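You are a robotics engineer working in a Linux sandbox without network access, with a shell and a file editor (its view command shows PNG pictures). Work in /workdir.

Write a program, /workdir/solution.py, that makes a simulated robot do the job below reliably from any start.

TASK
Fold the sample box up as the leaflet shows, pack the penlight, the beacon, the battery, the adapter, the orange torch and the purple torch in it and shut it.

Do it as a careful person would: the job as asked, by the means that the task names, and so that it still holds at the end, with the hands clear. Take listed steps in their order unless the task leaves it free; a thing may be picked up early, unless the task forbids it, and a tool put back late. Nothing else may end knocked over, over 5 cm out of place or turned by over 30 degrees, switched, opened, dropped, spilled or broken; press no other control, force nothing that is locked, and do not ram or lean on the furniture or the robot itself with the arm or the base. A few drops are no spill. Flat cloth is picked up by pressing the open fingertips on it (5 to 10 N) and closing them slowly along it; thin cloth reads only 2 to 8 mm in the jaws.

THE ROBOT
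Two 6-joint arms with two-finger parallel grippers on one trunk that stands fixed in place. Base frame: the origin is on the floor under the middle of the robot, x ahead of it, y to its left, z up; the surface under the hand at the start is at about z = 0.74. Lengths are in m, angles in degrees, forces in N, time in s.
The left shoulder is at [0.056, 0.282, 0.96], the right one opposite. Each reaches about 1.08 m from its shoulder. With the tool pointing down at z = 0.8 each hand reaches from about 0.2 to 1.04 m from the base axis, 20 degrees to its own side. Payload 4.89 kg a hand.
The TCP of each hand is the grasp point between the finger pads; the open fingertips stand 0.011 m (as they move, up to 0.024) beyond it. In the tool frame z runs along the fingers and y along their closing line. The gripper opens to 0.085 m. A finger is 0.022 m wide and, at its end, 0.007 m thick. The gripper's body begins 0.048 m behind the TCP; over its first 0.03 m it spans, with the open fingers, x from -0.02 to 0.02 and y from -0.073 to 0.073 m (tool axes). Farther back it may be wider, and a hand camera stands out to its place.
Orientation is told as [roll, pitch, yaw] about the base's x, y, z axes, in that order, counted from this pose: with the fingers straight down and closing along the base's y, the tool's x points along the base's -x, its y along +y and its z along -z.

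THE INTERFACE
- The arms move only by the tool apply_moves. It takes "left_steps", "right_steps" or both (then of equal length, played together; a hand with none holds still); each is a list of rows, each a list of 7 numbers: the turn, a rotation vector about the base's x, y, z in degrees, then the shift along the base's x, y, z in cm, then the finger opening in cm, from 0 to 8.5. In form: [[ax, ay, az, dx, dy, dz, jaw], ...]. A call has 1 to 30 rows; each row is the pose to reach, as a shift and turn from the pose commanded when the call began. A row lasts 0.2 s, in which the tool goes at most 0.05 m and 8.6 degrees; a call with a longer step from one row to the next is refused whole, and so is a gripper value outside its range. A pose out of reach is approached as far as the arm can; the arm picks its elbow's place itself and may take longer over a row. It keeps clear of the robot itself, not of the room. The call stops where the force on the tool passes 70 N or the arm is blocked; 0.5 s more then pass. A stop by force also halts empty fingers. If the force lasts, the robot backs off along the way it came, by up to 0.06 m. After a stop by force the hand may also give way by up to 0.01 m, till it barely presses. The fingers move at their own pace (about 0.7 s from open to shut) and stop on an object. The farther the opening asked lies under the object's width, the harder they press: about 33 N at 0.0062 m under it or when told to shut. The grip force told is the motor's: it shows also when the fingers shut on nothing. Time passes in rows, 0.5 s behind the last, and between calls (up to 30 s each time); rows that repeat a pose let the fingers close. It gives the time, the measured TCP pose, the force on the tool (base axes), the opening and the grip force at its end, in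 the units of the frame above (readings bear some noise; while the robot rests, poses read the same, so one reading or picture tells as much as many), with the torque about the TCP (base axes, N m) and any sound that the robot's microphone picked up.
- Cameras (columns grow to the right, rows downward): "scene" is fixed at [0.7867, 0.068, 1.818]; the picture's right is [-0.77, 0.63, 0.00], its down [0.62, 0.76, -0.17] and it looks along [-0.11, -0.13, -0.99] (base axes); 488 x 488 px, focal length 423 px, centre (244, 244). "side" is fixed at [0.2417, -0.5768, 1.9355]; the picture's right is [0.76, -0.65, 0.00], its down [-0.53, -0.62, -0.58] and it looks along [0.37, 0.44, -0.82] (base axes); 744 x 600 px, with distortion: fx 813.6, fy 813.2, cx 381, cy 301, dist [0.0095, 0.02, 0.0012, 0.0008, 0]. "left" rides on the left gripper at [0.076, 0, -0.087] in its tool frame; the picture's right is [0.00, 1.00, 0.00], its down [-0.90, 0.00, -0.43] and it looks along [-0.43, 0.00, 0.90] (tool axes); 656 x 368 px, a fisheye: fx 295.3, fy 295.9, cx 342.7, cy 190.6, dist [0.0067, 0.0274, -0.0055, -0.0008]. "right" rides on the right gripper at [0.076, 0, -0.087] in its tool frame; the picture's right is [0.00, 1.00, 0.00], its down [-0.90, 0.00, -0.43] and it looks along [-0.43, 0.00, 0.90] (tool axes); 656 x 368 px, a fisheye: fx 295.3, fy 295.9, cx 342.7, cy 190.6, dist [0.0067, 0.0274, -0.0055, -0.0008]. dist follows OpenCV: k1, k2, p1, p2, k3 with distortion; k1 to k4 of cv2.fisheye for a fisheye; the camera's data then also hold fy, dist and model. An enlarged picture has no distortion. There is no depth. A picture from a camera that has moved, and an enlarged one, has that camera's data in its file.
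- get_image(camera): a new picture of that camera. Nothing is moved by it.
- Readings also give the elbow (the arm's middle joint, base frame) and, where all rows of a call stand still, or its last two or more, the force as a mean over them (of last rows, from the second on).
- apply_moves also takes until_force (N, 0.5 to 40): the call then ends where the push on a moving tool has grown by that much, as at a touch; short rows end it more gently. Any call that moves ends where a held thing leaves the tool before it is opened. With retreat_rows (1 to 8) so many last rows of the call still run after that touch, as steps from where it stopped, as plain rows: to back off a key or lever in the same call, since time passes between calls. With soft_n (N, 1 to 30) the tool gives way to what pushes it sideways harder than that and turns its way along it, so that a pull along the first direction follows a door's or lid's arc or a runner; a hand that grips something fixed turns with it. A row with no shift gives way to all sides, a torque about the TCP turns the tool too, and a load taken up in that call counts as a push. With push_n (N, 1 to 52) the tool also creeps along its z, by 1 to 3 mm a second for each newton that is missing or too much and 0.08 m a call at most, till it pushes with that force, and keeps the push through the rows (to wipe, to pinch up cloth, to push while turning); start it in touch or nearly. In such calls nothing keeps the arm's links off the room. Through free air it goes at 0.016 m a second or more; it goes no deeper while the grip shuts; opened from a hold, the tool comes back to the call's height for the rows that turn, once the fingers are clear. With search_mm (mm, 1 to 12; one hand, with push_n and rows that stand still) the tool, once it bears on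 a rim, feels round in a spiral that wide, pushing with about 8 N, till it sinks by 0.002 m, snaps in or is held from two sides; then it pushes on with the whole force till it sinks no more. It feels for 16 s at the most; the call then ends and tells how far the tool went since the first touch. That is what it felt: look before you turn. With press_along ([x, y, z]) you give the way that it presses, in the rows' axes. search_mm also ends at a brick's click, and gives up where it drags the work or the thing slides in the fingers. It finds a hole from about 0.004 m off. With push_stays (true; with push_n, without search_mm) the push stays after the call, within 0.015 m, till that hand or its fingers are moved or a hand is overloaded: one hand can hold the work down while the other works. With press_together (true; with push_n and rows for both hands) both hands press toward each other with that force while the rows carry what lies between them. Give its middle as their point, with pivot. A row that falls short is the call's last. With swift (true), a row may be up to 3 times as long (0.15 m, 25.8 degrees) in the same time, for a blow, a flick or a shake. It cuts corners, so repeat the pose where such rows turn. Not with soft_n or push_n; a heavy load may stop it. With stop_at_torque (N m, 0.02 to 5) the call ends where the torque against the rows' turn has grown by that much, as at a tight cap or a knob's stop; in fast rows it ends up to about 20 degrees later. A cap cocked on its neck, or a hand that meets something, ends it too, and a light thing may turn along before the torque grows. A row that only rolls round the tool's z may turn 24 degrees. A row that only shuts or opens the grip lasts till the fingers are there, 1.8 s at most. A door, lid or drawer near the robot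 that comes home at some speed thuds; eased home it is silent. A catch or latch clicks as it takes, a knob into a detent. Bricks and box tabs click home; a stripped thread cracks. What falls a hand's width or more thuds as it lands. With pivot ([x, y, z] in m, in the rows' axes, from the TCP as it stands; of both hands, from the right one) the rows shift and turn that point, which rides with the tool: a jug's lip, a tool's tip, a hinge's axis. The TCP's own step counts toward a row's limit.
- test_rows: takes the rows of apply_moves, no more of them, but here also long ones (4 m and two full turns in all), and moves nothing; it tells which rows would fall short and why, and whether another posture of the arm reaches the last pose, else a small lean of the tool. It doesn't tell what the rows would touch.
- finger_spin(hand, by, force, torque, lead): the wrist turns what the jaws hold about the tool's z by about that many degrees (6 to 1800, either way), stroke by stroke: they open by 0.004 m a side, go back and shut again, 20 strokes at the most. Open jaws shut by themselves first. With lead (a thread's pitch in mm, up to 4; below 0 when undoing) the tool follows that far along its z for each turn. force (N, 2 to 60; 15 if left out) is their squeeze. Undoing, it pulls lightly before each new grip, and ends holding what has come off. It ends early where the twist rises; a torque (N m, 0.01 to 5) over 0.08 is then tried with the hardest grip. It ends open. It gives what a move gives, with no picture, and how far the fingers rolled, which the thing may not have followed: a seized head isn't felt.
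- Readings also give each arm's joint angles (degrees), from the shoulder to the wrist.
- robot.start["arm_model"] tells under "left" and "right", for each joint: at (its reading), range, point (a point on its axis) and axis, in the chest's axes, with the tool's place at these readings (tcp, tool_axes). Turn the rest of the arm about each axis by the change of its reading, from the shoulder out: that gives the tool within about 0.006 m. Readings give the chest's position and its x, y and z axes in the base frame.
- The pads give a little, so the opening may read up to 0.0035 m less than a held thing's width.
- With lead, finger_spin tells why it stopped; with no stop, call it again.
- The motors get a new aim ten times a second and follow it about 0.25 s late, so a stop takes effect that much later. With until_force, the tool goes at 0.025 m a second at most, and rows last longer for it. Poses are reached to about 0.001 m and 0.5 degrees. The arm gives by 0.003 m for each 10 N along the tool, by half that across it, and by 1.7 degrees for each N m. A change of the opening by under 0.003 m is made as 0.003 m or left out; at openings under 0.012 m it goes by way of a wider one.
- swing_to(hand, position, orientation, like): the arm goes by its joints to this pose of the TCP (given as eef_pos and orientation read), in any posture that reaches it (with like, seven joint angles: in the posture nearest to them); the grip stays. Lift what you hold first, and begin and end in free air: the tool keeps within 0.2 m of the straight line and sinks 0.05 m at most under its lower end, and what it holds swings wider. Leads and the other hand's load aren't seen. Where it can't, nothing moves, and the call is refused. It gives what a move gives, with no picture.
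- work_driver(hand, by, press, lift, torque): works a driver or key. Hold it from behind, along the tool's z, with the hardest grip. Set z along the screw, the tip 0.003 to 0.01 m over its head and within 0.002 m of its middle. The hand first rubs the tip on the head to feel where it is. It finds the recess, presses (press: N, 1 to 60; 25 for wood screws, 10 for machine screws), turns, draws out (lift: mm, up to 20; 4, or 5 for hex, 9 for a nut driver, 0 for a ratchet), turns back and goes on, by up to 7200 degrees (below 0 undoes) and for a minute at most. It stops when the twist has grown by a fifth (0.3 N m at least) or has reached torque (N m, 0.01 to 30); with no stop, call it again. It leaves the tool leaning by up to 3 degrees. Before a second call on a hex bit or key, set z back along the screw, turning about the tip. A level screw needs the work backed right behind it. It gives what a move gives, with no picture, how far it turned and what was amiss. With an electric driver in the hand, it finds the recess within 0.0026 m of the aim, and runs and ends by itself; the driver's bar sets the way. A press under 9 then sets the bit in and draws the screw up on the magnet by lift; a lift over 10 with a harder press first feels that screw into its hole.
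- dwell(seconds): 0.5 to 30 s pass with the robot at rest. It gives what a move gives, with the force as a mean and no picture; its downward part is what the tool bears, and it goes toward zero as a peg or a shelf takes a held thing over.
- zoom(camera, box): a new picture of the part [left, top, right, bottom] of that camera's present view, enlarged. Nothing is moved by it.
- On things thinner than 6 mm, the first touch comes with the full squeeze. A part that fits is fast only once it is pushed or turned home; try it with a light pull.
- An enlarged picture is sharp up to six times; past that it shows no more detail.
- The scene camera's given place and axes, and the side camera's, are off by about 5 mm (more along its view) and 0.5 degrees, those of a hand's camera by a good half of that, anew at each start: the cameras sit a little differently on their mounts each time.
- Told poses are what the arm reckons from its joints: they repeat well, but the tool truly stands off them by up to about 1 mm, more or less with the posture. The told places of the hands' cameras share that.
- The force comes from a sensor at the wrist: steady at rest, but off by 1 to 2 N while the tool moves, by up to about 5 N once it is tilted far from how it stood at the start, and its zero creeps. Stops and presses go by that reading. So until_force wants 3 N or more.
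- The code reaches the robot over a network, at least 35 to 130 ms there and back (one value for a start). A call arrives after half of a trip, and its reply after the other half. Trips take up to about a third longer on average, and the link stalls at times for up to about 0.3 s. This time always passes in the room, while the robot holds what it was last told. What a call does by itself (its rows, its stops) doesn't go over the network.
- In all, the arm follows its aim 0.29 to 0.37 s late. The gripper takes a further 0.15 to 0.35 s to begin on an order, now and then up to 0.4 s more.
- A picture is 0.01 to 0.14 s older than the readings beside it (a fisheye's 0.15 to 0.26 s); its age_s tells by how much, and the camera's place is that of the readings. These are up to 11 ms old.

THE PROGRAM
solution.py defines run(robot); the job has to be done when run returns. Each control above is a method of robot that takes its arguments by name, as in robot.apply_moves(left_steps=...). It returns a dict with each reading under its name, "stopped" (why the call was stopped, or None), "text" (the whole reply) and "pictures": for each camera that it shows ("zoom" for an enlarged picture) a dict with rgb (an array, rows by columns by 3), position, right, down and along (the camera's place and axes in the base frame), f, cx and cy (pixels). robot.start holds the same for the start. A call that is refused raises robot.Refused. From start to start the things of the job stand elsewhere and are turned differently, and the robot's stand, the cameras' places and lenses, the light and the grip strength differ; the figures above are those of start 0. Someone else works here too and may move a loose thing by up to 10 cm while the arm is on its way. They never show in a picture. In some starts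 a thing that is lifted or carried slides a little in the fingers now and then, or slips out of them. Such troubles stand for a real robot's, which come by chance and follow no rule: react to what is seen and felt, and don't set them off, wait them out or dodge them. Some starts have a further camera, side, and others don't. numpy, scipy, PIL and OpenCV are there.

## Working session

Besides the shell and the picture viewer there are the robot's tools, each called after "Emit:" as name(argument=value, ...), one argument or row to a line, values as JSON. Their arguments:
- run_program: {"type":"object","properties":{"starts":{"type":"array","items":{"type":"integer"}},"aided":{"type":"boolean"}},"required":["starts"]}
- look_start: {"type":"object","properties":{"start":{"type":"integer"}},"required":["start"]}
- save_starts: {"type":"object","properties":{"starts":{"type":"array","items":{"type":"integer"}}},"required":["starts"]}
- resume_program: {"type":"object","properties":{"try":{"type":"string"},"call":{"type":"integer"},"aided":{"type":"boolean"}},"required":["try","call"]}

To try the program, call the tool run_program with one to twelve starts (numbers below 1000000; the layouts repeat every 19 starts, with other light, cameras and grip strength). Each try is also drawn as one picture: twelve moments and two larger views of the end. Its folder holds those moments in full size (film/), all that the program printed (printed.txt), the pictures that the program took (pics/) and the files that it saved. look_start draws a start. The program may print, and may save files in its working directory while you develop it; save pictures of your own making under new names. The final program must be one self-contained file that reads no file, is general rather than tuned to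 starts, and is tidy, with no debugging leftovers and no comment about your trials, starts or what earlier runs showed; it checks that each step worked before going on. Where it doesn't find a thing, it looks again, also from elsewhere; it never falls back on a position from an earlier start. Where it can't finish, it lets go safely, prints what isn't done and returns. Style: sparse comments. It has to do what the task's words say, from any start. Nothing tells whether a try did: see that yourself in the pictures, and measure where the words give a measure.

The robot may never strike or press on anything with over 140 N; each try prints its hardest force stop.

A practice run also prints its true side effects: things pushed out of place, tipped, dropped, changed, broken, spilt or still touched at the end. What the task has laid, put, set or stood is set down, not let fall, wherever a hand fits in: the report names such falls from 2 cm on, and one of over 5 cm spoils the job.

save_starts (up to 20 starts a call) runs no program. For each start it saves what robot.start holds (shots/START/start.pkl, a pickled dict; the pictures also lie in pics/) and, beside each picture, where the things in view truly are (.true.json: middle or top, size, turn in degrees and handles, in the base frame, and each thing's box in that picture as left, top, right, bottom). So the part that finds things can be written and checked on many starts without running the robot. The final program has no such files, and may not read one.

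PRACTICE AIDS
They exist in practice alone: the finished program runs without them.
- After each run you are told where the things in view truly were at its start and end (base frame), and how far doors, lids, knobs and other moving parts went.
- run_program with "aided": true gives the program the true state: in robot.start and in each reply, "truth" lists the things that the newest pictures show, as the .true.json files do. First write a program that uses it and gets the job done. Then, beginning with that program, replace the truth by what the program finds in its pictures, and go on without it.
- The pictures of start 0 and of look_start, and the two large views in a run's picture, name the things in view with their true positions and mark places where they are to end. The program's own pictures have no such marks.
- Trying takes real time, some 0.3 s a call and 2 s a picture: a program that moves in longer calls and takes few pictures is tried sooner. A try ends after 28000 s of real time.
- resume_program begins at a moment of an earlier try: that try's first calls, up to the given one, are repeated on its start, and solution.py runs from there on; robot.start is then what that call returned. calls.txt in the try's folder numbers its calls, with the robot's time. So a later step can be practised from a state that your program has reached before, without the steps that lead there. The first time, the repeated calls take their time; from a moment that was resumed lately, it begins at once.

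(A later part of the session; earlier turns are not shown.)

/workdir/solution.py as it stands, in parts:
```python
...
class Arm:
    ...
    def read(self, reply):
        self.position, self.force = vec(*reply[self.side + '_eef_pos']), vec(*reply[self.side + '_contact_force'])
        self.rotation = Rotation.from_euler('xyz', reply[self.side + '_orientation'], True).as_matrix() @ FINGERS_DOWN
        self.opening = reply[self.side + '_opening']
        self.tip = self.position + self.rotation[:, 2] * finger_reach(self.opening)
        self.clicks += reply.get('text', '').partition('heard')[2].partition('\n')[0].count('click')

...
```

```bash
cd /workdir && sed -n 850,1245p solution.py
```

```text
        if best and known and np.linalg.norm(best.centre - known.centre) < 0.025:
            if best.doubt < CLEAR_SIGHT:
                bench.items[name] = best
                return best
            doubtful.append(best)
            best = None
        known = best
    best = min(doubtful, key=lambda sighting: np.linalg.norm(sighting.centre - last), default=None)
    if best is None or np.linalg.norm(best.centre - last) > 0.35:
        raise Failed(f'the {name} is not to be seen')
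    bench.items[name] = best
    return best


def holds(arm):
    """Whether the item that was picked up is still in the jaws."""
    if arm.load and not 0.012 < arm.opening < KINDS[arm.load.name].width + 0.012:
        arm.load = None
    return arm.load is not None


def pick_up(bench, name):
    """Gives the arm that holds the item and its pose at the grasp."""
    misses = 0
    for _ in range(7):
        sighting = find_item(bench, name)
        flaws, stuck = grasp_flaws(bench, name, sighting, 0.008), misses > 1
        if (max(flaws) > 0 or stuck) and not in_box(bench, name) and nudge_clear(bench, name, flaws[0] > 0, stuck):
            misses = 0
            continue
        arm, pose = grasp_pose(bench, name, sighting)
        bench.park(bench.other(arm), pose)
        bench.travel(arm, arm.reachable(raised(pose, 0.03)))
        if not arm.touch(pose, 6) or arm.position[2] < pose.position[2] + 0.005:
            arm.set_jaw(0)
            arm.load = Load(name, arm.aim)
            if holds(arm):
                return arm, arm.aim
            arm.set_jaw(pose.jaw)
        arm.withdraw(arm.reachable(raised(arm.aim, 0.05)))
        misses += 1
    raise Failed(f'the {name} could not be picked up')


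def in_box(bench, name):
    return max(abs(bench.box.local((*bench.items[name].centre, TABLE)))) < SIDE_X


def set_down(arm, pose, leeway):
    """Lower the held item till it bears and let it go; it is kept if it bears too high. True if it is down."""
    for force in (4, 10):
        if holds(arm) and arm.position[2] > pose.position[2] + 0.004:
            arm.touch(raised(pose, -0.001), force)
    down = holds(arm) and arm.position[2] < pose.position[2] + leeway
    if down:
        arm.set_jaw(arm.opening + 0.009)
        arm.load = None
    arm.withdraw(arm.reachable(raised(arm.aim, 0.06)), step=0.025)
    return down


def carried(grasp, start, end, degrees):
    """The hand's pose once it has taken an item's centre from start to end and turned it."""
    spin = turn(UP, degrees)
    return Pose((*end, 0) + spin @ (grasp.position - (*start, 0)), spin @ grasp.rotation, 0)


def carry(bench, arm, pose):
    """Bring the held item to this pose; True if it is still held there."""
    if holds(arm):
        bench.park(bench.other(arm), pose)
        bench.travel(arm, arm.reachable(pose), KINDS[arm.load.name].patch[0] / 2)
    return holds(arm)


def put_back(bench, arm):
    if holds(arm) and carry(bench, arm, raised(arm.load.grasp, 0.03)):
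        set_down(arm, arm.load.grasp, leeway=np.inf)


def relocate(bench, name, shift=np.zeros(2)):
    """Move an item to where it is out of the way; False if there is no such place."""
    if not free_place(bench, name, shift):
        return False
    arm, grasp = pick_up(bench, name)
    place, degrees = free_place(bench, name, shift) or (bench.items[name], 0)
    goal = carried(grasp, bench.items[name].centre, place.centre, degrees)
    if carry(bench, arm, raised(goal, 0.03)) and set_down(arm, goal, 0.012):
        bench.items[name] = place
    put_back(bench, arm)
    return True


def run_up(name, sighting, shift):
    """From where the fingertips come down to the item's middle: a torch would not follow them, so it is pushed."""
    way = shift / (np.linalg.norm(shift) + 1e-9)
    return way * (0.033 + 0.02 * abs(way @ sighting.axis)) * ('torch' in name)


def plan_nudge(bench, name, arm, hand, stuck):
    """The shortest shift along a free way that lets an item be gripped well; zero if none helps and it isn't stuck."""
    now, space = bench.items[name], free_space(bench, name)

    def clearance(shift, shares=(0.25, 0.5, 0.75, 1)):
        return min(space[to_cells(spine(name, now) + shift * share)].min() for share in shares)

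    def reach(shift):
        return arm.spare_reach(hand._replace(position=hand.position + (*shift, 0)))

    def feasible(shift):
        lead = run_up(name, now, shift)
        if lead.any() and (space[to_cells(now.centre - lead)] < 0.012 or lead @ hand.rotation[:2, 2] < -0.012):
            return False
        return (clearance(shift) >= min(clearance(0 * shift), KINDS[name].patch[1] / 2 + 0.012)
                and reach(shift) >= min(reach(0 * shift), 0.02) and reach(-lead) >= min(reach(0 * shift), 0))

    def cost(shift):
        flaws = [max(grasp_flaws(bench, name, now._replace(centre=now.centre + shift), margin))
                 for margin in (0.014, 0.03)]
        rolling = abs(shift @ (now.axis[1], -now.axis[0])) * (name == 'penlight')
        effort = 0.01 * np.linalg.norm(shift) + 0.05 * rolling if shift.any() else 0.1 * stuck
        return np.clip(flaws, -0.004, 0.01).sum() + effort - 0.05 * min(clearance(shift, [1]), 0.05)

    shifts = (far * vec(*cos_sin(bearing)) for far in (0, 0.04, 0.07, 0.1, 0.13, 0.17) for bearing in range(0, 360, 10))
    return min(filter(feasible, shifts), key=cost)


def nudge_clear(bench, name, at_box, stuck):
    """Drag or push an item to where it can be gripped, with shut fingertips; the hand leans away from the box."""
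    now = bench.items[name]
    x, y, _ = bench.box.local((*now.centre, TABLE))
    arm, lean = grasp_pose(bench, name, now)[0], 0
    if at_box and y > LID_Y:
        arm, lean, y = bench.back, 58, y - 0.008
    elif at_box and y > -WALL_Y:
        arm, lean, x = bench.front, -25 * (y > 0.03), np.copysign(max(abs(x), 0.104), x)
    elif at_box:
        arm, y = bench.front, min(y, -0.102)
    top = arm.reachable(bench.at((x, y, KINDS[name].height + 0.016), bench.box.tool(lean_y=lean)))
    shift = plan_nudge(bench, name, arm, top, stuck)
    if not shift.any():
        return False
    lead = run_up(name, now, shift)
    top = top._replace(position=top.position - (*lead, 0))
    bench.park(bench.other(arm), top)
    bench.travel(arm, arm.reachable(backed_off(top, 0.2 if at_box else 0.03)))
    start = arm.aim
    blocked, unloaded = arm.touch(top, 8), arm.force[2]
    if not blocked and arm.touch(raised(top, -0.046 if lead.any() else -0.024)):
        if lead.any():
            arm.move(raised(arm.aim, 0.005))
            arm.touch(arm.aim._replace(position=arm.aim.position + (*shift + 0.15 * lead, 0)), 10)
        else:
            arm.drag((*shift, 0), max(1, unloaded + 4))
        bench.items[name] = now._replace(centre=now.centre + shift)
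    arm.withdraw(arm.reachable(backed_off(arm.aim, 0.04)), start, step=0.025)
    if at_box:
        bench.review()
    return True


def in_reach(bench, box, margin):
    spots = ((bench.front, 0.152, -0.005, 0.06), (bench.front, 0.135, -0.12, 0.07), (bench.back, 0.135, 0.11, 0.07),
             (bench.back, 0.138, 0.215, 0.06), (bench.back, 0.01, -0.053, 0.09), (bench.back, 0.047, -0.016, 0.09))
    return all(arm.spare_reach(tip_pose(box.world(spot), box.tool())) > margin for arm, *spot in spots)


def plan_slide(bench):
    """The least shift that brings all work on the blank into reach and keeps its base on the table."""
    if in_reach(bench, bench.box, 0.006):
        return np.zeros(2)
    edge = MAP_CORNER[0] + MAP_CELL * np.argmax(bench.bare.sum(1) > 50)
    footing = [(-SIDE_X, -WALL_Y, 0), (-SIDE_X, WALL_Y, 0), (-0.03, 0.25, 0)]
    for shift in sorted(np.mgrid[-0.2:0.001:0.01, -0.2:0.201:0.01].reshape(2, -1).T, key=np.linalg.norm):
        box = bench.box.shifted(shift)
        if box.world(footing)[:, 0].min() > edge + 0.005 and in_reach(bench, box, 0.016):
            return shift
    raise Failed('the blank lies out of reach')


def room_map(free):
    return cv2.distanceTransform(free.astype(np.uint8), cv2.DIST_L2, 5) * MAP_CELL


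def room_to_work(box, shift):
    """A map of the distance from where the blank lies and will slide, and where fingers will stand beside it."""
    spots = [(-0.008, 0.008, -0.225, -0.19), (-0.008, 0.008, 0.35, 0.385)]
    spots += [(s * a, s * b, c, d) for s in (-1, 1) for a, b, c, d in ((0.13, 0.165, -0.07, 0.003),
                                                                       (0.12, 0.152, 0.207, 0.283))]
    shapes = [box.shifted(shift).world([(a, c, 0), (b, c, 0), (b, d, 0), (a, d, 0)]) for a, b, c, d in spots]
    for share in np.linspace(0, 1, 8):
        shapes += box.shifted(shift * share).polygons()
    return room_map(~cover(shapes))


def well_placed(bench, name, sighting, shift, room, margin):
    """Out of the way of the folding, and to be picked up with an upright hand once the lid is up."""
    if room[to_cells(spine(name, sighting))].min() < KINDS[name].patch[1] / 2 + margin:
        return False
    box = bench.box.shifted(shift).with_folds(LID_UP)
    arm, pose = grasp_pose(bench, name, sighting, box)
    return (arm.spare_reach(pose._replace(rotation=FINGERS_DOWN)) > 2 * margin - 0.033
            and overlap(pose, bench.obstacles(box), margin + 0.01) < 0)


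def free_space(bench, name):
    """A map of the distance from all that this item could meet on the table."""
    panels = bench.box.polygons()
    free = (bench.bare | cover(panels)).astype(np.uint8)
    for other in sorted(bench.items, key=lambda other: other != name):
        line = np.c_[to_cells(spine(other, bench.items[other]))[::-1]]
        thickness = 13 if other == name else int(KINDS[other].width / MAP_CELL)
        cv2.polylines(free, [line], False, int(other == name), thickness)
    return room_map(free & ~cover(panel for panel in panels if panel[:, 2].min() < TABLE + 0.02))


def free_place(bench, name, shift):
    """A place for the item on the bare table, near to where it lies and with room all round, and the turn to it."""
    now, space, room = bench.items[name], free_space(bench, name), room_to_work(bench.box, shift)
    (arm, grasp), options = grasp_pose(bench, name, now), []
    for degrees in (0, -45, 45, -90, 90):
        axis = turn(UP, degrees)[:2, :2] @ now.axis
        for spot in np.argwhere(np.minimum(space, room)[::3, ::3] > 0.025) * 3 * MAP_CELL + MAP_CORNER:
            place = now._replace(centre=spot, axis=axis)
            clearance = space[to_cells(spine(name, place))].min() - KINDS[name].patch[1] / 2
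            if clearance > 0.022:
                cost = np.linalg.norm(spot - now.centre) + abs(degrees) / 900 - 8 * min(clearance, 0.04)
                options.append((cost, degrees, place))
    options.sort(key=lambda option: option[0])
    for margin in (0.018, 0.011):
        for _, degrees, place in options:
            goal = carried(grasp, now.centre, place.centre, degrees)
            if (arm.spare_reach(goal) > 0.02 and abs(attitude(goal)[2]) < 2.2
                    and well_placed(bench, name, place, shift, room, margin)):
                return place, degrees
    return None


def slide_blank(bench, shift):
    """Drag the blank under two fingertips that stand abreast."""
    arm, heading = bench.front, np.degrees(np.arctan2(shift[1], shift[0]))
    tool = turn(UP, (heading + 90) % 180 - 90) @ FINGERS_DOWN
    bench.park(bench.back)
    bench.travel(arm, arm.reachable(bench.at((0, 0.06, 0.018), tool, 0.05)))
    arm.touch(raised(arm.aim, -0.022))
    arm.drag((*shift * 1.1, 0), 15)
    bench.let_go(arm)
    bench.box = bench.box.shifted(shift)


def make_room(bench):
    """Slide the blank into reach, and move the items that would be in the way or out of reach."""
    for name in KINDS:
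        if name not in bench.items or bench.items[name].doubt > CLEAR_SIGHT:
            find_item(bench, name)
    for _ in range(12):
        shift = plan_slide(bench)
        room = room_to_work(bench.box, shift)
        awkward = [name for name, sighting in bench.items.items()
                   if not well_placed(bench, name, sighting, shift, room, 0.008)]
        if not any(relocate(bench, name, shift) for name in awkward):
            if not shift.any():
                return
            slide_blank(bench, shift)
        bench.review()
    raise Failed('there is no room to fold the blank')


FLOOR_CELL = 0.0015
FLOOR = np.moveaxis(np.mgrid[-56:57, -56:57, 2:3][..., 0], 0, -1) * FLOOR_CELL


def survey_box(bench, arm):
    """name -> the spots that an item covers in the box, and a map of what is taken of its floor."""
    bench.park(bench.other(arm))
    taken, seen, votes = np.ones(FLOOR.shape[:2], bool), set(), dict.fromkeys(KINDS, 0)
    for x, y in ((0.012, -0.03), (0.08, 0.02)):
        bench.hover(arm, (x, y, 0.16))
        view, = bench.locate(arm)
        floor = bench.box.world(FLOOR)
        taken &= view.sample(view.card, view.project(floor)) < 0.5
        pixels = view.project(floor + UP * 0.012)
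        shown = view.sample(np.ones(view.size), pixels)
        for name, mask in item_masks(view.sample(view.colour, pixels)).items():
            votes[name] += 2 * mask - shown
            if mask.sum() * FLOOR_CELL ** 2 > 0.3 * np.prod(KINDS[name].patch):
                seen.add(name)
    return {name: FLOOR[cv2.medianBlur(votes[name], 5) > 0.5, :2] for name in KINDS if name in seen}, taken


def footprint(name, x, y, yaw):
    """The floor cells that an item and the opened fingers round it need."""
    kind = KINDS[name]
    along, across = np.moveaxis(abs((FLOOR - (x, y, 0)) @ turn(UP, yaw)), -1, 0)[:2]
    if name == 'beacon':
        body = np.hypot(along, across) < kind.width / 2 + 0.002
    else:
        body = (along < kind.patch[0] / 2 + 0.002) & (across < kind.patch[1] / 2 + 0.002)
    prongs = (name == 'adapter') & (along < 0.038) & (across < 0.009)
    fingers = (abs(along - TORCH_HEAD * ('torch' in name)) < PAD) & (across < kind.width / 2 + 0.011)
    return (body | prongs | fingers).astype(np.float32)


def choose_slot(name, taken, later):
    """The item's own slot or, where something lies there, the nearest one that leaves room for the later items."""
    kind, options = KINDS[name], []
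    claims = taken + 0.2 * sum(footprint(other, *KINDS[other].slot) for other in later)
    detour = np.linalg.norm(FLOOR[..., :2] - kind.slot[:2], axis=-1)
    for yaw in (0, 90):
        along, across = np.moveaxis(abs(FLOOR @ turn(UP, yaw)), -1, 0)[:2]
        fits = (along < 0.076 - kind.patch[0] / 2 - 0.016 * (name == 'adapter')) & (across < 0.055 - kind.width / 2)
        fits |= (detour < 0.003) & (yaw == kind.slot[2])
        clash = cv2.filter2D(claims.astype(np.float32), -1, footprint(name, 0, 0, yaw), borderType=cv2.BORDER_CONSTANT)
        change = 2500 * np.minimum(detour, 0.02) + 200 * detour + 20 * (yaw != kind.slot[2])
        cost = np.where(fits, clash + change, np.inf)
        options.append((cost.min(), *FLOOR.reshape(-1, 3)[cost.argmin(), :2], yaw))
    return min(options)[1:]


def put_in_box(bench, name, slot, leeway):
    """Gives the arm that carried the item and whether it was set down. If it is still held, it is put back."""
    kind, (x, y, yaw) = KINDS[name], slot
    arm, grasp = pick_up(bench, name)
    offset = vec(*bench.items[name].centre, TABLE + kind.height / 2) - grasp.position
    ahead, _, below = offset @ grasp.rotation

    def goal():
        tool = bench.box.tool(-yaw * bench.way(arm))
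        return Pose(bench.box.world((x, y, CARD + kind.height / 2 + below)) - tool[:, 0] * ahead, tool, 0)

    if carry(bench, arm, raised(goal(), 0.08)):
        bench.locate(*bench.arms)
        if carry(bench, arm, raised(goal(), 0.03)) and set_down(arm, goal(), leeway):
            bench.items[name] = bench.items[name]._replace(centre=goal().position[:2])
            return arm, True
        put_back(bench, arm)
    return arm, False


def astray(spots, slot):
    """Whether an item lies well off its slot, or where a wing or the flap comes down."""
    return np.linalg.norm(spots.mean(0) - slot[:2]) > 0.016 or max(*abs(spots[:, 0]), *-spots[:, 1]) > 0.077


def drag_home(bench, arm, centre, slot):
    """Drag an item in the box to its slot, under the shut fingertips."""
    top = arm.reachable(bench.at((*np.clip(centre, -0.067, 0.067), 0.085), bench.box.tool()))
    bench.travel(arm, top)
    if arm.touch(raised(top, -0.073)):
        arm.drag(bench.box.axes @ (0.9 * slot[0] - centre[0], slot[1] - centre[1], 0))
    bench.let_go(arm)


def pack(bench):
    """Set the items into their slots one by one; what slips and falls into the box is dragged there."""
    arm, tries, drags = bench.front, Counter(), Counter()
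    slots, settled = {name: kind.slot for name, kind in KINDS.items()}, dict.fromkeys(KINDS, True)
    while True:
        packed, taken = survey_box(bench, arm)
        missing = [name for name in KINDS if name not in packed]
        strays = [name for name, spots in packed.items()
                  if len(spots) and drags[name] < 3 and (not settled[name] or astray(spots, slots[name]))]
        if strays:
            name = strays[0]
            drag_home(bench, arm, packed[name].mean(0), slots[name])
            drags[name] += 1
            settled[name] = True
        elif missing:
            name, *later = missing
            tries[name] += 1
            if tries[name] > 5:
                raise Failed(f'the {name} would not go into the box')
            slots[name] = choose_slot(name, taken, later)
            leeway = 0.012 if tries[name] < 3 else WALL - CARD - KINDS[name].height
            arm, settled[name] = put_in_box(bench, name, slots[name], leeway)
        else:
            return


def ray(out, degrees):
    c, s = cos_sin(degrees)
    return vec(*out, 0) * c + UP * s


class Edge:
    """A flat panel's free edge, worked on with the side of the shut fingertips."""

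    def __init__(self, bench, arm, name, length, yaw=0):
        _, crease, self.out, _ = PANELS[name]
        self.bench, self.arm, self.length = bench, arm, length
        self.crease, self.tool = vec(*crease, CARD / 2), bench.box.tool(yaw)

    def at(self, out, up, y=0):
        """The fingers' inner corner this far out from the crease and above it."""
        return self.bench.at(self.crease + vec(*self.out, 0) * (out + PAD) + (0, y, up), self.tool)
```

```bash
cd /workdir && sed -n 1245,1641p solution.py
```

```text
    def polar(self):
        spoke = self.bench.box.local(self.arm.tip) - self.crease
        out = spoke[:2] @ self.out - PAD
        return np.hypot(out, spoke[2]), np.degrees(np.arctan2(spoke[2], out))

    def peel(self, y, force, goals=(14, 33, 50)):
        """Press the edge towards its crease, so that friction lifts it."""
        arm, axes = self.arm, self.bench.box.axes
        self.bench.other(arm).pin(pull=0.3 * force * axes @ ray(self.out, 0))
        for gap in (0.004, 0.009):
            above, near, below, level = (self.at(self.length + gap, up, y) for up in (0.035, 0.008, -0.005, -0.001))
            self.bench.travel(arm, above)
            if not arm.touch(near, 6) and not arm.touch(below, 3, step=0.002):
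                arm.move(level)
            if arm.tip[2] < TABLE + 0.0022:
                break
        if arm.tip[2] > TABLE + 0.008:
            raise Failed('something lies in the way of the fingers')
        if not arm.touch(self.bench.offset(arm.aim, -(gap + 0.011) * ray(self.out, 0)), 5, step=0.002):
            return
        # pulling towards the robot makes the fingertips rise, so that pull is aimed downwards
        for level in sorted({min(8, force), force}):
            arm.press(level, axes @ -ray(self.out, 18 * (self.out[0] > 0)))
        off = self.polar()[0] - self.length - 0.001
        if abs(off) < 0.008:
            self.bench.box = self.bench.box.shifted(off * axes[:2, :2] @ self.out)
        radius, angle = self.polar()
        for goal in goals:
            turns = np.linspace(angle, goal, int(np.radians(abs(goal - angle)) * radius / 0.004) + 2)[1:]
            arc = [self.bench.offset(arm.aim, (ray(self.out, a) - ray(self.out, angle)) * radius) for a in turns]
            arm.press(force, axes @ -ray(self.out, (angle + goal) / 2), *arc)
            radius, angle = self.polar()
            if radius < 0.8 * self.length:
                break

    def against(self, angle, y):
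        """The fingers against the panel's outer face when it stands at this angle."""
        c, s = cos_sin(angle)
        if angle <= 90:
            return self.at(self.length * c + CARD / 2 * s, min(0.68 * self.length, self.length * s - 0.012), y)
        up = min(0.68 * self.length, 0.8 * self.length * s - CARD / 2 * c)
        return self.at((up + CARD / 2 * c) * c / s + CARD / 2 * s, up, y)

    def fold(self, peel_y, push_y, top, seconds, flat):
        """Lift the panel if it lies flat, then push it over to top; it springs back about half way."""
        arm, outside = self.arm, self.length + 0.007
        if flat:
            self.peel(peel_y, 21)
            arm.withdraw(self.at(outside + 0.002, 0.7 * self.length, peel_y), self.at(outside, 0.012, push_y),
                         self.at(outside - 0.002, 0.004, push_y), step=0.012)
        else:
            self.bench.travel(arm, self.at(outside, 0.004, push_y))
        arm.move(*(self.against(angle, push_y) for angle in (*range(28, top, 9), top)), step=0.008, rest=1)
        if seconds:
            arm.wait(seconds)
        clear = self.at(self.length * cos_sin(0.45 * top)[0], 0.68 * self.length, push_y)
        arm.move(*(self.against(angle, push_y) for angle in range(top - 10, 90, -15)), clear, step=0.012)
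        arm.withdraw(raised(clear, 0.04), step=0.03)


def fold_panels(bench, arm, plans, lookout):
    """Fold each panel till it is seen to rest at its least angle or more."""
    due = list(plans)
    for attempt in range(4):
        for name in due:
            length, yaw, peel_y, push_y, top, seconds, least = plans[name]
            flat = bench.box.folds[name] < 15
            Edge(bench, arm, name, length, yaw).fold(peel_y, push_y, top + 3 * attempt * (not flat), seconds, flat)
            bench.expect({name: least + 6})
            if name in SIDES:
                bench.expect({name.replace('side', ear): -38 for ear in ('front ear', 'back ear')})
        bench.hover(arm, *lookout)
        bench.locate(arm, unknown=due, slack=0.001)
        due = [name for name in due if bench.box.folds[name] < plans[name][-1]]
        if not due:
            return
    raise Failed(' and '.join(due) + ' would not stay folded')


def fold_sides(bench):
    bench.hold(bench.back, 0.008, 42)
    plans = {name: (WALL, 0, -0.005, -0.062, 167, 10, 89) for name in SIDES}
    fold_panels(bench, bench.front, plans, ((0, -0.1, 0.13), 90))
    bench.let_go(bench.back)


def fold_ear(bench, arm, name, top):
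    """The fingers start low and flat against the ear: a push higher up wedges its tip on the flat wall."""
    side, crease, out, _ = PANELS[name]
    across = PANELS[side][2]
    upright, inward = ray(across, bench.box.folds[side]), ray(across, bench.box.folds[side] + 90)
    foot = vec(SIDE_X * across[0], crease[1], CARD / 2)

    def against(angle, gap=0):
        c, s = cos_sin(angle)
        yaw = np.interp(angle, (0, 45, 100), (0, 45, 0))
        normal = (vec(*out, 0) * s - inward * c) * (1, 1, 0)
        normal *= (CARD / 2 + gap + np.abs(cos_sin(angle - yaw)) @ (PAD, 0.008)) / np.linalg.norm(normal)
        hinge = foot + upright * np.interp(angle, (30, 55), (0.011, 0.02))
        point = hinge + (vec(*out, 0) * c + inward * s) * 0.038 + normal
        return bench.at(point, bench.box.tool(yaw * across[0] * out[1]))

    first = min(bench.box.folds[name], 0.5 * top)
    bench.travel(arm, against(first, 0.014))
    caught = arm.move(*map(against, np.linspace(first, top, 14)), step=0.012, rest=1, until_force=12)
    if not caught:
        arm.wait(10)
        arm.move(*map(against, np.linspace(top, 70, 6)), step=0.015)
    arm.withdraw(raised(arm.aim, 0.06), step=0.025)
    bench.expect({name: 0 if caught else 0.59 * top})


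def fold_ears(bench):
    for arm, ear, top in ((bench.front, 'front ear', 151), (bench.back, 'back ear', 160)):
        holder, way, due = bench.other(arm), bench.way(arm), ['near ' + ear, 'far ' + ear]
        bench.park(arm)
        bench.hold(holder, -0.02 * way, 30)
        for _ in range(4):
            for name in due:
                fold_ear(bench, arm, name, top)
            bench.hover(arm, (0, 0.1 * way, 0.13), -90 * way)
            bench.locate(arm, unknown=due)
            due = [name for name in due if bench.box.folds[name] < 55]
            if not due:
                break
        else:
            raise Failed(' and '.join(due) + ' would not stay folded')
        bench.let_go(holder)
    bench.park(bench.front)


def roll_front_wall(bench):
    """Raise the front wall, roll the inner wall over the ears and press its tabs into the slots."""
    arm = bench.front
    bench.hold(bench.back, 0.037, 40)
    upright, leaning = bench.box.tool(90), bench.box.tool(90, lean_y=9)

    def path(tool, *points):
        return [bench.at((0, y / 1000, z / 1000), tool) for y, z in points]

    if sum(bench.box.folds[name] for name in ('front', 'top', 'inner')) < 10:
        # a hard peel only cocks the edge, as it would go on to crease the inner wall before the wall's top
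        Edge(bench, arm, 'top', -FRONT_EDGE - WALL_Y - WALL, 90).peel(0, 18, (14, 31))
        arm.withdraw(*path(upright, (-206, 20), (-214, 14)), step=0.005)
    for attempt in range(3):
        Edge(bench, arm, 'front', -FRONT_EDGE - WALL_Y, 90).peel(0, 6)
        arm.withdraw(*path(upright, (-207, 55), (-212, 30), (-210, 6)), step=0.01)
        arm.move(*path(upright, (-201, 14), (-181, 44), (-156, 66), (-131, 79), (-111, 83), (-91, 83)), step=0.008)
        arm.move(*path(upright, (-76, 79), (-66, 70), (-58, 60), (-53, 51), (-50, 41), (-51, 30), (-54, 22)),
                 *path(leaning, (-49, 12), (-49, 6.5), (-66, 6.5)), step=0.004)
        for _ in range(2):
            arm.move(*path(leaning, (-66, 6.5), (-80.6 - attempt, 6.5)), step=0.002, rest=2)
            arm.move(*path(leaning, (-60, 6.5)), step=0.006)
        arm.move(*path(leaning, (-60, 70)), *path(upright, (-88, 70), (-88, 60)), step=0.012)
        arm.move(*path(upright, (-88, 44 - attempt)), step=0.002, rest=3)
        arm.withdraw(*path(upright, (-88, 90)))
        if arm.clicks >= 2:
            break
    else:
        raise Failed('the tabs did not click into their slots')
    bench.expect({name: 90 for name in (*SIDES, 'near front ear', 'far front ear', 'front', 'top', 'inner')})
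    bench.let_go(bench.back)
    bench.park(bench.back)


def lift_edge(bench):
    """Tilt the flap up a little, as the flat lid offers no other hold."""
    bench.hold(bench.front, 0.2, 42)
    fold_panels(bench, bench.back, {'flap': (FLAP, -90, 0, 0, 66, 0, 25)}, ((0, 0.34, 0.13), -90))
    bench.let_go(bench.front)


def on_flap(bench, angle, jaw=0):
    """The fingers round the flap, with the back wall and the lid at this angle."""
    flap = angle + np.interp(angle, (0, 35, 72), (64, 48, 38))
    point = vec(0, WALL_Y, CARD / 2) + (WALL + LID) * ray((0, 1), angle) + 0.021 * ray((0, 1), flap)
    return bench.at(point, bench.box.tool(lean_y=90 - flap), jaw)


def take_flap(bench):
    arm, angle = bench.back, bench.box.folds['back']
    astride = bench.offset(on_flap(bench, angle, 0.044), 0.01 * ray((0, 1), angle - 26))
    bench.travel(arm, backed_off(astride, 0.05))
    arm.move(astride, step=0.02)
    arm.move(on_flap(bench, angle, 0.025), on_flap(bench, angle), rest=4)


def swing_lid(bench, start, end):
    angles = np.linspace(start, end, int(abs(end - start) / 4.5) + 2)
    bench.back.move(*(on_flap(bench, angle) for angle in angles), step=0.02)


def leave_flap(bench):
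    bench.back.set_jaw(0.05)
    bench.back.move(backed_off(bench.back.aim, 0.05))


def behind_lid(bench, angle, reach=None):
    """The fingers against the lid's outside; the angle is that of the back wall and the lid together."""
    lean = np.interp(angle, (20, 50, 100, 160), (46, 35, 35, 12))
    reach = np.interp(angle, (100, 140), (0.148, 0.065)) if reach is None else reach
    finger, across = ray((0, 1), 90 - lean), ray((0, 1), -lean)
    lid, normal = ray((0, 1), angle), ray((0, 1), angle - 90)
    hinge = vec(0, WALL_Y, CARD / 2) + WALL * ray((0, 1), min(angle, 90))
    if angle < 90 - lean:
        point = hinge + LID * lid - (LID - reach) * finger + (PAD + CARD / 2) * across
    else:
        point = hinge + reach * lid + normal * (CARD / 2 + PAD * abs(across @ normal))
    return bench.at(point, bench.box.tool(-90, lean_y=lean))


def push_lid(bench, poses):
    bench.travel(bench.back, bench.offset(poses[0], (0, 0.06, 0)))
    bench.back.move(*poses, step=0.02)


def lid_arc(bench, last):
    """The fingers' way from just behind the lid till it stands at this angle."""
    first = bench.box.folds['back'] + bench.box.folds['lid'] - 8
    return [behind_lid(bench, angle) for angle in (*np.arange(first, last - 2, 4.5), last)]


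def raise_lid(bench):
    arm = bench.back
    bench.hold(bench.front, -0.02, 25)
    for _ in range(4):
        lifted = bench.box.folds['back'] > 18
        if lifted:
            push_lid(bench, lid_arc(bench, 101))
            arm.wait(6)
            arm.move(*(behind_lid(bench, angle) for angle in range(95, 29, -5)), step=0.02)
            arm.move(bench.offset(arm.aim, (0, 0.05, 0)))
            bench.expect({'back': LID_UP['back']})
        else:
            # this much lets the lid rest where fingers fit behind it
            take_flap(bench)
            swing_lid(bench, bench.box.folds['back'], 72)
            arm.wait(6)
            swing_lid(bench, 72, 26)
            leave_flap(bench)
            bench.expect({'back': 25})
        bench.park(arm)
        bench.locate(arm, unknown=['back'], slack=0.001)
        if lifted and bench.box.folds['back'] > 32:
            return bench.let_go(bench.front)
    raise Failed('the back wall would not stay up')


def fold_wings(bench):
    """Fold the wings and the flap while the table backs the lid. The flap's spring will hold it shut."""
    bench.hold(bench.front, 0.2, 42)
    plans = {name: (FLAP, 0, 0.215, 0.275, 158, 10, 87) for name in WINGS[::-1]}
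    plans['flap'] = (FLAP, -90, 0, 0, 92, 0, 38)
    fold_panels(bench, bench.back, plans, ((0, 0.34, 0.13), -90))


def stand_up(bench):
    """Rock the box back onto its base, by the flap."""
    if bench.box.folds['base']:
        take_flap(bench)
        bench.let_go(bench.front)
        bench.park(bench.front)
        swing_lid(bench, 0, bench.box.folds['base'] + 6)
        leave_flap(bench)
        bench.expect({**bench.box.rocked(), 'lid': 1})
        bench.review(or_else=bench.box.rocked())
    if bench.box.folds['base']:
        raise Failed('the box would not stand on its base')


def tuck_flap(bench):
    """Lower the lid with one hand while the other steadies the box and turns the flap in."""
    front, back = bench.front, bench.back

    def corner(y, z, lean, side):
        """The front hand leaning outwards with its outer (-1) or inner (1) corner at y, z."""
        c, s = cos_sin(lean)
        return bench.at((0, y - side * PAD * c, z - side * PAD * s), bench.box.tool(90, lean_y=-lean))

    def at_flap(lid, flap, lean):
        """The front hand against the flap's edge, with the flap pointing down by its angle."""
        _, y, z = vec(0, WALL_Y - CARD / 2, RIM) + LID * ray((0, 1), lid) + FLAP * ray((0, -1), -flap)
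        under = min(0.027, z - 0.059)
        return corner(y + under * np.tan(np.radians(lean)), z - under, lean, 1)

    def lower(*angles, step):
        back.move(*(behind_lid(bench, angle) for angle in angles), step=step)

    for y in (-0.089, -0.0915, -0.0865):
        bench.travel(front, corner(y, 0.062, 40, -1))
        front.touch(corner(y, 0.045, 40, -1))
        front.press(15, -UP, push_stays=True)
        if abs(front.position[2] - corner(y, RIM, 40, -1).position[2]) < 0.0025:
            break
        bench.let_go(front)
    else:
        raise Failed('the front wall is not where it was seen')
    if bench.box.folds['lid'] < 30:
        push_lid(bench, lid_arc(bench, 153))
    else:
        # a lid that is bent already would come down on the ears, so the back wall is pushed upright first
        stages = (90, -0.018), (90, -0.006), (135, 0), (150, 0.012), (153, 0.03)
        push_lid(bench, [behind_lid(bench, *stage) for stage in stages])
    front.withdraw(corner(y, 0.062, 40, -1), corner(-0.14, 0.07, 40, -1), corner(-0.13, 0.075, 0, 1))
    lower(158, 162, step=0.008)
    front.move(*(at_flap(159, angle, 0) for angle in (20, 30, 38, 45)), step=0.006)
    # the flap's edge has to slide down the finger as it turns in: that friction keeps the box from sliding
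    stages = np.linspace((159, 45, 0, 162), (165, 88, 16, 171), 13)[1:]
    move_together(front, [at_flap(*stage[:3]) for stage in stages],
                  back, [behind_lid(bench, stage[3]) for stage in stages])
    lower(176, step=0.002)
    front.move(corner(-0.1, 0.062, 16, 1), corner(-0.13, 0.09, 16, 1), step=0.015)
    lower(180, step=0.002)
    front.move(corner(-0.13, 0.11, 16, 1), corner(-0.076, 0.1, 16, -1), corner(-0.076, 0.075, 16, -1), step=0.02)
    front.move(corner(-0.076, RIM, 16, -1), step=0.002, rest=2)
    back.withdraw(raised(back.aim, 0.06))
    front.withdraw(raised(front.aim, 0.06))


def shut(bench):
    for _ in range(3):
        bench.park(bench.back)
        bench.hover(bench.front, (0, -0.1, 0.15), 90)
        bench.locate(*bench.arms)
        tuck_flap(bench)
        bench.expect({name: 90 for name in PANELS if name != 'base'})
        bench.review(('lid', 'back'), or_else=SPRUNG_OPEN)
        if bench.box.folds['lid'] + bench.box.folds['back'] > 176:
            return
    raise Failed('the lid would not stay shut')


# what is done, by which function, and the creases that it leaves at any angle when it is broken off
STEPS = (
    ('finding the blank', find_blank, ()),
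    ('making room', make_room, ()),
    ('folding up the sides', fold_sides, SIDES),
    ('folding in the ears', fold_ears, EARS),
    ('rolling the front wall', roll_front_wall, ('front', 'top', 'inner')),
    ('lifting the edge of the lid', lift_edge, ('flap',)),
    ('raising the back wall and the lid', raise_lid, ('back',)),
    ('folding in the wings and the flap', fold_wings, (*WINGS, 'flap')),
    ('standing the box on its base', stand_up, ()),
    ('packing', pack, ()),
    ('shutting the box', shut, ('back', 'lid')),
)


def succeeds(action, *arguments):
    try:
        action(*arguments)
    except Exception as error:
        print(f'Trouble: {error}')
        return False
    return True


def draw_back(arm):
    arm.wait(0.5)
    arm.sync()
    if arm.aim.jaw == 0 and arm.opening > 0.0015 and not holds(arm):
        arm.set_jaw(arm.opening + 0.012)
    arm.withdraw(arm.reachable(backed_off(arm.aim, 0.07)))


def release(bench):
    """Draw the hands back, the one that pins the box last, and put back what they hold."""
    for arm in sorted(bench.arms, key=lambda arm: arm.force[2]):
        succeeds(draw_back, arm)
    for arm in bench.arms:
        succeeds(put_back, bench, arm)


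def start_afresh(bench, creases):
    if bench.leaflet:
        bench.review(creases, or_else=bench.box.rocked())
        if bench.box.folds['back'] + bench.box.folds['base'] < 15:
            make_room(bench)


def carry_out(bench, step, creases):
    """Do a step, starting it afresh after trouble; True if it got done."""
    for attempt in range(3):
        if (not attempt or succeeds(start_afresh, bench, creases)) and succeeds(step, bench):
            return True
        release(bench)
    return False


def run(robot):
    bench = Bench(robot)
    for index, (_, step, creases) in enumerate(STEPS):
        if not carry_out(bench, step, creases):
            print('Not done:', '; '.join(title for title, *_ in STEPS[index:]))
            return
    print('The box is folded, packed and shut.')
```

```bash
cd /workdir && cp solution.py solution_final_v1.py; python3 - <<'E'
import ast,re
src=open('/workdir/solution.py').read()
t=ast.parse(src)
names=set()
for n in ast.walk(t):
    if isinstance(n,(ast.FunctionDef,ast.ClassDef)): names.add(n.name)
for n in t.body:
    if isinstance(n,ast.Assign):
        for x in ast.walk(n.targets[0]):
            if isinstance(x,ast.Name): names.add(x.id)
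    if isinstance(n,(ast.Import,ast.ImportFrom)):
        for a in n.names: names.add(a.asname or a.name)
print([n for n in names if len(re.findall(r'\b'+n+r'\b',src))<2])
E
```

```text
[]
```

Emit:
run_program(
  starts=[114,115,116,117,118,119,120,121,122,123,124,125],
)

```text
start 114: the program ran to its end; ended at 1035 s after 523 calls; force stops 0; side effects: none; picture: runs/097_start114/film.png
truly, at the start (base frame, m): sample box middle [0.8, -0.042, 0.741], turned 7.0 degrees; penlight middle [0.579, 0.196, 0.749], turned -118.0 degrees; sample box inside top [0.8, -0.04, 0.743], turned 7.0 degrees; beacon middle [0.918, 0.212, 0.753], turned 97.0 degrees; battery middle [0.7, 0.375, 0.748], turned -42.0 degrees; adapter middle [0.718, -0.4, 0.751], turned -104.0 degrees; torch middle [0.652, -0.242, 0.751], turned -15.0 degrees; torch middle [0.754, -0.304, 0.751], turned -12.0 degrees; sample box left lid wing middle [0.674, 0.176, 0.741], turned to 0.0 degrees (shut 90.0, open 0.0); sample box left front ear middle [0.704, -0.171, 0.741], turned to -0.0 degrees (shut 90.0, open 0.0); sample box lid flap middle [0.762, 0.29, 0.741], turned to 0.0 degrees (shut 90.0, open 0.0); sample box lid middle [0.774, 0.184, 0.741], turned to 0.0 degrees (shut 90.0, open 0.0); sample box left side middle [0.69, -0.054, 0.741], turned to 0.0 degrees (shut 90.0, open 0.0); sample box left back ear middle [0.677, 0.061, 0.741], turned to 0.0 degrees (shut 90.0, open 0.0); sample box wall top middle [0.817, -0.185, 0.741], turned to -0.0 degrees (shut 90.0, open 0.0); sample box inner wall middle [0.82, -0.212, 0.741], turned to -0.0 degrees (shut 90.0, open 0.0)
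truly, at the end (base frame, m): sample box middle [0.748, -0.074, 0.741], turned 6.0 degrees; penlight middle [0.741, -0.009, 0.752], turned -173.0 degrees; sample box inside top [0.747, -0.072, 0.743], turned 6.0 degrees; beacon middle [0.763, -0.124, 0.756], turned 14.0 degrees; battery middle [0.794, -0.088, 0.751], turned 4.0 degrees; adapter middle [0.706, -0.1, 0.754], turned -176.0 degrees; torch middle [0.706, -0.053, 0.754], turned 9.0 degrees; torch middle [0.779, -0.047, 0.754], turned 8.0 degrees; sample box wall top middle [0.756, -0.162, 0.791], turned to 87.1 degrees (shut 90.0, open 0.0); sample box front wall middle [0.757, -0.165, 0.766], turned to 89.4 degrees (shut 90.0, open 0.0); sample box left front ear middle [0.7, -0.167, 0.766], turned to 89.6 degrees (shut 90.0, open 0.0); sample box inner wall middle [0.756, -0.158, 0.767], turned to 92.1 degrees (shut 90.0, open 0.0); sample box lid flap middle [0.756, -0.153, 0.767], turned to 86.3 degrees (shut 90.0, open 0.0); sample box right front ear middle [0.813, -0.156, 0.766], turned to 89.6 degrees (shut 90.0, open 0.0); short cell middle [0.795, -0.6, 0.748], turned 10.0 degrees; white gear middle [0.715, -0.635, 0.746], turned -90.0 degrees
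truly, parts that move: sample box left lid wing turns from 90 (shut) to 0 (open) degrees: 0 at the start, 0 to 157.1 on the way, 93.8 at the end; sample box left front ear turns from 90 (shut) to 0 (open) degrees: -0 at the start, -74.3 to 145.9 on the way, 89.6 at the end; sample box lid flap turns from 90 (shut) to 0 (open) degrees: 0 at the start, 0 to 102.1 on the way, 86.3 at the end; sample box lid turns from 90 (shut) to 0 (open) degrees: 0 at the start, -1.3 to 93.4 on the way, 93.4 at the end; sample box left side turns from 90 (shut) to 0 (open) degrees: 0 at the start, 0 to 159.5 on the way, 90.1 at the end; sample box left back ear turns from 90 (shut) to 0 (open) degrees: 0 at the start, -74.3 to 159.1 on the way, 92.3 at the end; sample box wall top turns from 90 (shut) to 0 (open) degrees: -0 at the start, -0 to 98 on the way, 87.1 at the end; sample box inner wall turns from 90 (shut) to 0 (open) degrees: -0 at the start, -0 to 106.6 on the way, 92.1 at the end
The box is folded, packed and shut.

start 115: the program ran to its end; ended at 922 s after 453 calls; force stops 0; side effects: none; picture: runs/097_start115/film.png
truly, at the start (base frame, m): sample box middle [0.62, -0.182, 0.741], turned -5.0 degrees; penlight middle [0.651, 0.302, 0.749], turned -40.0 degrees; sample box inside top [0.62, -0.18, 0.743], turned -5.0 degrees; beacon middle [0.884, 0.322, 0.753], turned 3.0 degrees; battery middle [0.758, 0.243, 0.748], turned -129.0 degrees; adapter middle [0.814, -0.505, 0.751], turned -67.0 degrees; torch middle [0.543, -0.462, 0.751], turned -17.0 degrees; torch middle [0.645, -0.481, 0.751], turned -20.0 degrees; sample box lid flap middle [0.648, 0.151, 0.741], turned to 0.0 degrees (shut 90.0, open 0.0); sample box inner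 wall middle [0.606, -0.353, 0.741], turned to 0.0 degrees (shut 90.0, open 0.0); sample box wall top middle [0.608, -0.326, 0.741], turned to -0.0 degrees (shut 90.0, open 0.0); sample box front wall middle [0.61, -0.298, 0.741], turned to -0.0 degrees (shut 90.0, open 0.0); sample box lid middle [0.639, 0.044, 0.741], turned to 0.0 degrees (shut 90.0, open 0.0); sample box left lid wing middle [0.539, 0.056, 0.741], turned to 0.0 degrees (shut 90.0, open 0.0); sample box right front ear middle [0.721, -0.308, 0.741], turned to -0.0 degrees (shut 90.0, open 0.0); sample box left front ear middle [0.5, -0.29, 0.741], turned to -0.0 degrees (shut 90.0, open 0.0)
truly, at the end (base frame, m): sample box middle [0.616, -0.179, 0.741], turned -5.0 degrees; penlight middle [0.622, -0.111, 0.752], turned -6.0 degrees; sample box inside top [0.616, -0.178, 0.743], turned -5.0 degrees; beacon middle [0.623, -0.23, 0.756], turned -92.0 degrees; battery middle [0.656, -0.2, 0.751], turned 174.0 degrees; adapter middle [0.569, -0.195, 0.754], turned 174.0 degrees; torch middle [0.578, -0.15, 0.754], turned -1.0 degrees; torch middle [0.652, -0.158, 0.754], turned 0.0 degrees; sample box wall top middle [0.608, -0.268, 0.791], turned to 88.8 degrees (shut 90.0, open 0.0); sample box front wall middle [0.608, -0.271, 0.766], turned to 89.4 degrees (shut 90.0, open 0.0); sample box left front ear middle [0.551, -0.262, 0.766], turned to 89.6 degrees (shut 90.0, open 0.0); sample box inner wall middle [0.608, -0.264, 0.767], turned to 90.4 degrees (shut 90.0, open 0.0); sample box lid flap middle [0.609, -0.259, 0.769], turned to 86.9 degrees (shut 90.0, open 0.0); sample box right front ear middle [0.665, -0.273, 0.766], turned to 89.6 degrees (shut 90.0, open 0.0); sample box lid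 middle [0.617, -0.172, 0.79], turned to 92.8 degrees (shut 90.0, open 0.0); sample box left side middle [0.53, -0.171, 0.766], turned to 89.9 degrees (shut 90.0, open 0.0)
truly, parts that move: sample box lid flap turns from 90 (shut) to 0 (open) degrees: 0 at the start, 0 to 105.6 on the way, 86.9 at the end; sample box inner wall turns from 90 (shut) to 0 (open) degrees: 0 at the start, 0 to 104.5 on the way, 90.4 at the end; sample box wall top turns from 90 (shut) to 0 (open) degrees: -0 at the start, -0 to 97.5 on the way, 88.8 at the end; sample box front wall turns from 90 (shut) to 0 (open) degrees: -0 at the start, -0.1 to 90.5 on the way, 89.4 at the end; sample box lid turns from 90 (shut) to 0 (open) degrees: 0 at the start, -1.4 to 92.8 on the way, 92.8 at the end; sample box left lid wing turns from 90 (shut) to 0 (open) degrees: 0 at the start, 0 to 156 on the way, 93 at the end; sample box right front ear turns from 90 (shut) to 0 (open) degrees: -0 at the start, -73.5 to 149 on the way, 89.6 at the end; sample box left front ear turns from 90 (shut) to 0 (open) degrees: -0 at the start, -76.7 to 145.3 on the way, 89.6 at the end
The box is folded, packed and shut.

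start 116: the program ran to its end; ended at 962 s after 481 calls; force stops 0; side effects: none; picture: runs/097_start116/film.png
truly, at the start (base frame, m): sample box middle [0.577, -0.089, 0.741], turned -21.0 degrees; penlight middle [0.597, 0.398, 0.749], turned 59.0 degrees; sample box inside top [0.577, -0.088, 0.743], turned -21.0 degrees; beacon middle [0.724, 0.368, 0.753], turned -82.0 degrees; battery middle [0.499, 0.234, 0.748], turned 45.0 degrees; adapter middle [0.728, -0.255, 0.751], turned -49.0 degrees; torch middle [0.488, -0.338, 0.751], turned -5.0 degrees; torch middle [0.753, -0.341, 0.751], turned -34.0 degrees; sample box right front ear middle [0.639, -0.239, 0.741], turned to -0.0 degrees (shut 90.0, open 0.0); sample box left lid wing middle [0.565, 0.162, 0.741], turned to 0.0 degrees (shut 90.0, open 0.0); sample box lid flap middle [0.696, 0.222, 0.741], turned to 0.0 degrees (shut 90.0, open 0.0); sample box lid middle [0.658, 0.123, 0.741], turned to 0.0 degrees (shut 90.0, open 0.0); sample box right side middle [0.681, -0.129, 0.741], turned to 0.0 degrees (shut 90.0, open 0.0); sample box wall top middle [0.525, -0.224, 0.741], turned to -0.0 degrees (shut 90.0, open 0.0); sample box inner wall middle [0.516, -0.25, 0.741], turned to 0.0 degrees (shut 90.0, open 0.0); sample box front wall middle [0.535, -0.198, 0.741], turned to -0.0 degrees (shut 90.0, open 0.0)
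truly, at the end (base frame, m): sample box middle [0.574, -0.092, 0.741], turned -21.0 degrees; penlight middle [0.596, -0.028, 0.752], turned -21.0 degrees; sample box inside top [0.574, -0.09, 0.743], turned -21.0 degrees; beacon middle [0.562, -0.146, 0.756], turned 168.0 degrees; battery middle [0.612, -0.126, 0.751], turned -22.0 degrees; adapter middle [0.539, -0.102, 0.754], turned -22.0 degrees; torch middle [0.545, -0.054, 0.754], turned -19.0 degrees; torch middle [0.614, -0.082, 0.754], turned -17.0 degrees; sample box wall top middle [0.542, -0.174, 0.791], turned to 89.6 degrees (shut 90.0, open 0.0); sample box front wall middle [0.541, -0.177, 0.766], turned to 89.4 degrees (shut 90.0, open 0.0); sample box left front ear middle [0.488, -0.154, 0.766], turned to 89.6 degrees (shut 90.0, open 0.0); sample box inner wall middle [0.543, -0.171, 0.766], turned to 89.6 degrees (shut 90.0, open 0.0); sample box lid flap middle [0.545, -0.166, 0.769], turned to 86.6 degrees (shut 90.0, open 0.0); sample box right front ear middle [0.595, -0.195, 0.766], turned to 89.6 degrees (shut 90.0, open 0.0); sample box lid middle [0.576, -0.085, 0.79], turned to 93.1 degrees (shut 90.0, open 0.0); sample box left side middle [0.493, -0.061, 0.766], turned to 89.9 degrees (shut 90.0, open 0.0)
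truly, parts that move: sample box right front ear turns from 90 (shut) to 0 (open) degrees: -0 at the start, -74 to 146.1 on the way, 89.6 at the end; sample box left lid wing turns from 90 (shut) to 0 (open) degrees: 0 at the start, 0 to 157.3 on the way, 93.8 at the end; sample box lid flap turns from 90 (shut) to 0 (open) degrees: 0 at the start, 0 to 102.4 on the way, 86.6 at the end; sample box lid turns from 90 (shut) to 0 (open) degrees: 0 at the start, -0.4 to 93.1 on the way, 93.1 at the end; sample box right side turns from 90 (shut) to 0 (open) degrees: 0 at the start, 0 to 159.4 on the way, 89.9 at the end; sample box wall top turns from 90 (shut) to 0 (open) degrees: -0 at the start, -0 to 97.5 on the way, 89.6 at the end; sample box inner wall turns from 90 (shut) to 0 (open) degrees: 0 at the start, 0 to 107 on the way, 89.6 at the end; sample box front wall turns from 90 (shut) to 0 (open) degrees: -0 at the start, -0.1 to 90.5 on the way, 89.4 at the end
The box is folded, packed and shut.

start 117: the program ran to its end; ended at 1117 s after 558 calls; force stops 0; side effects: none; picture: runs/097_start117/film.png
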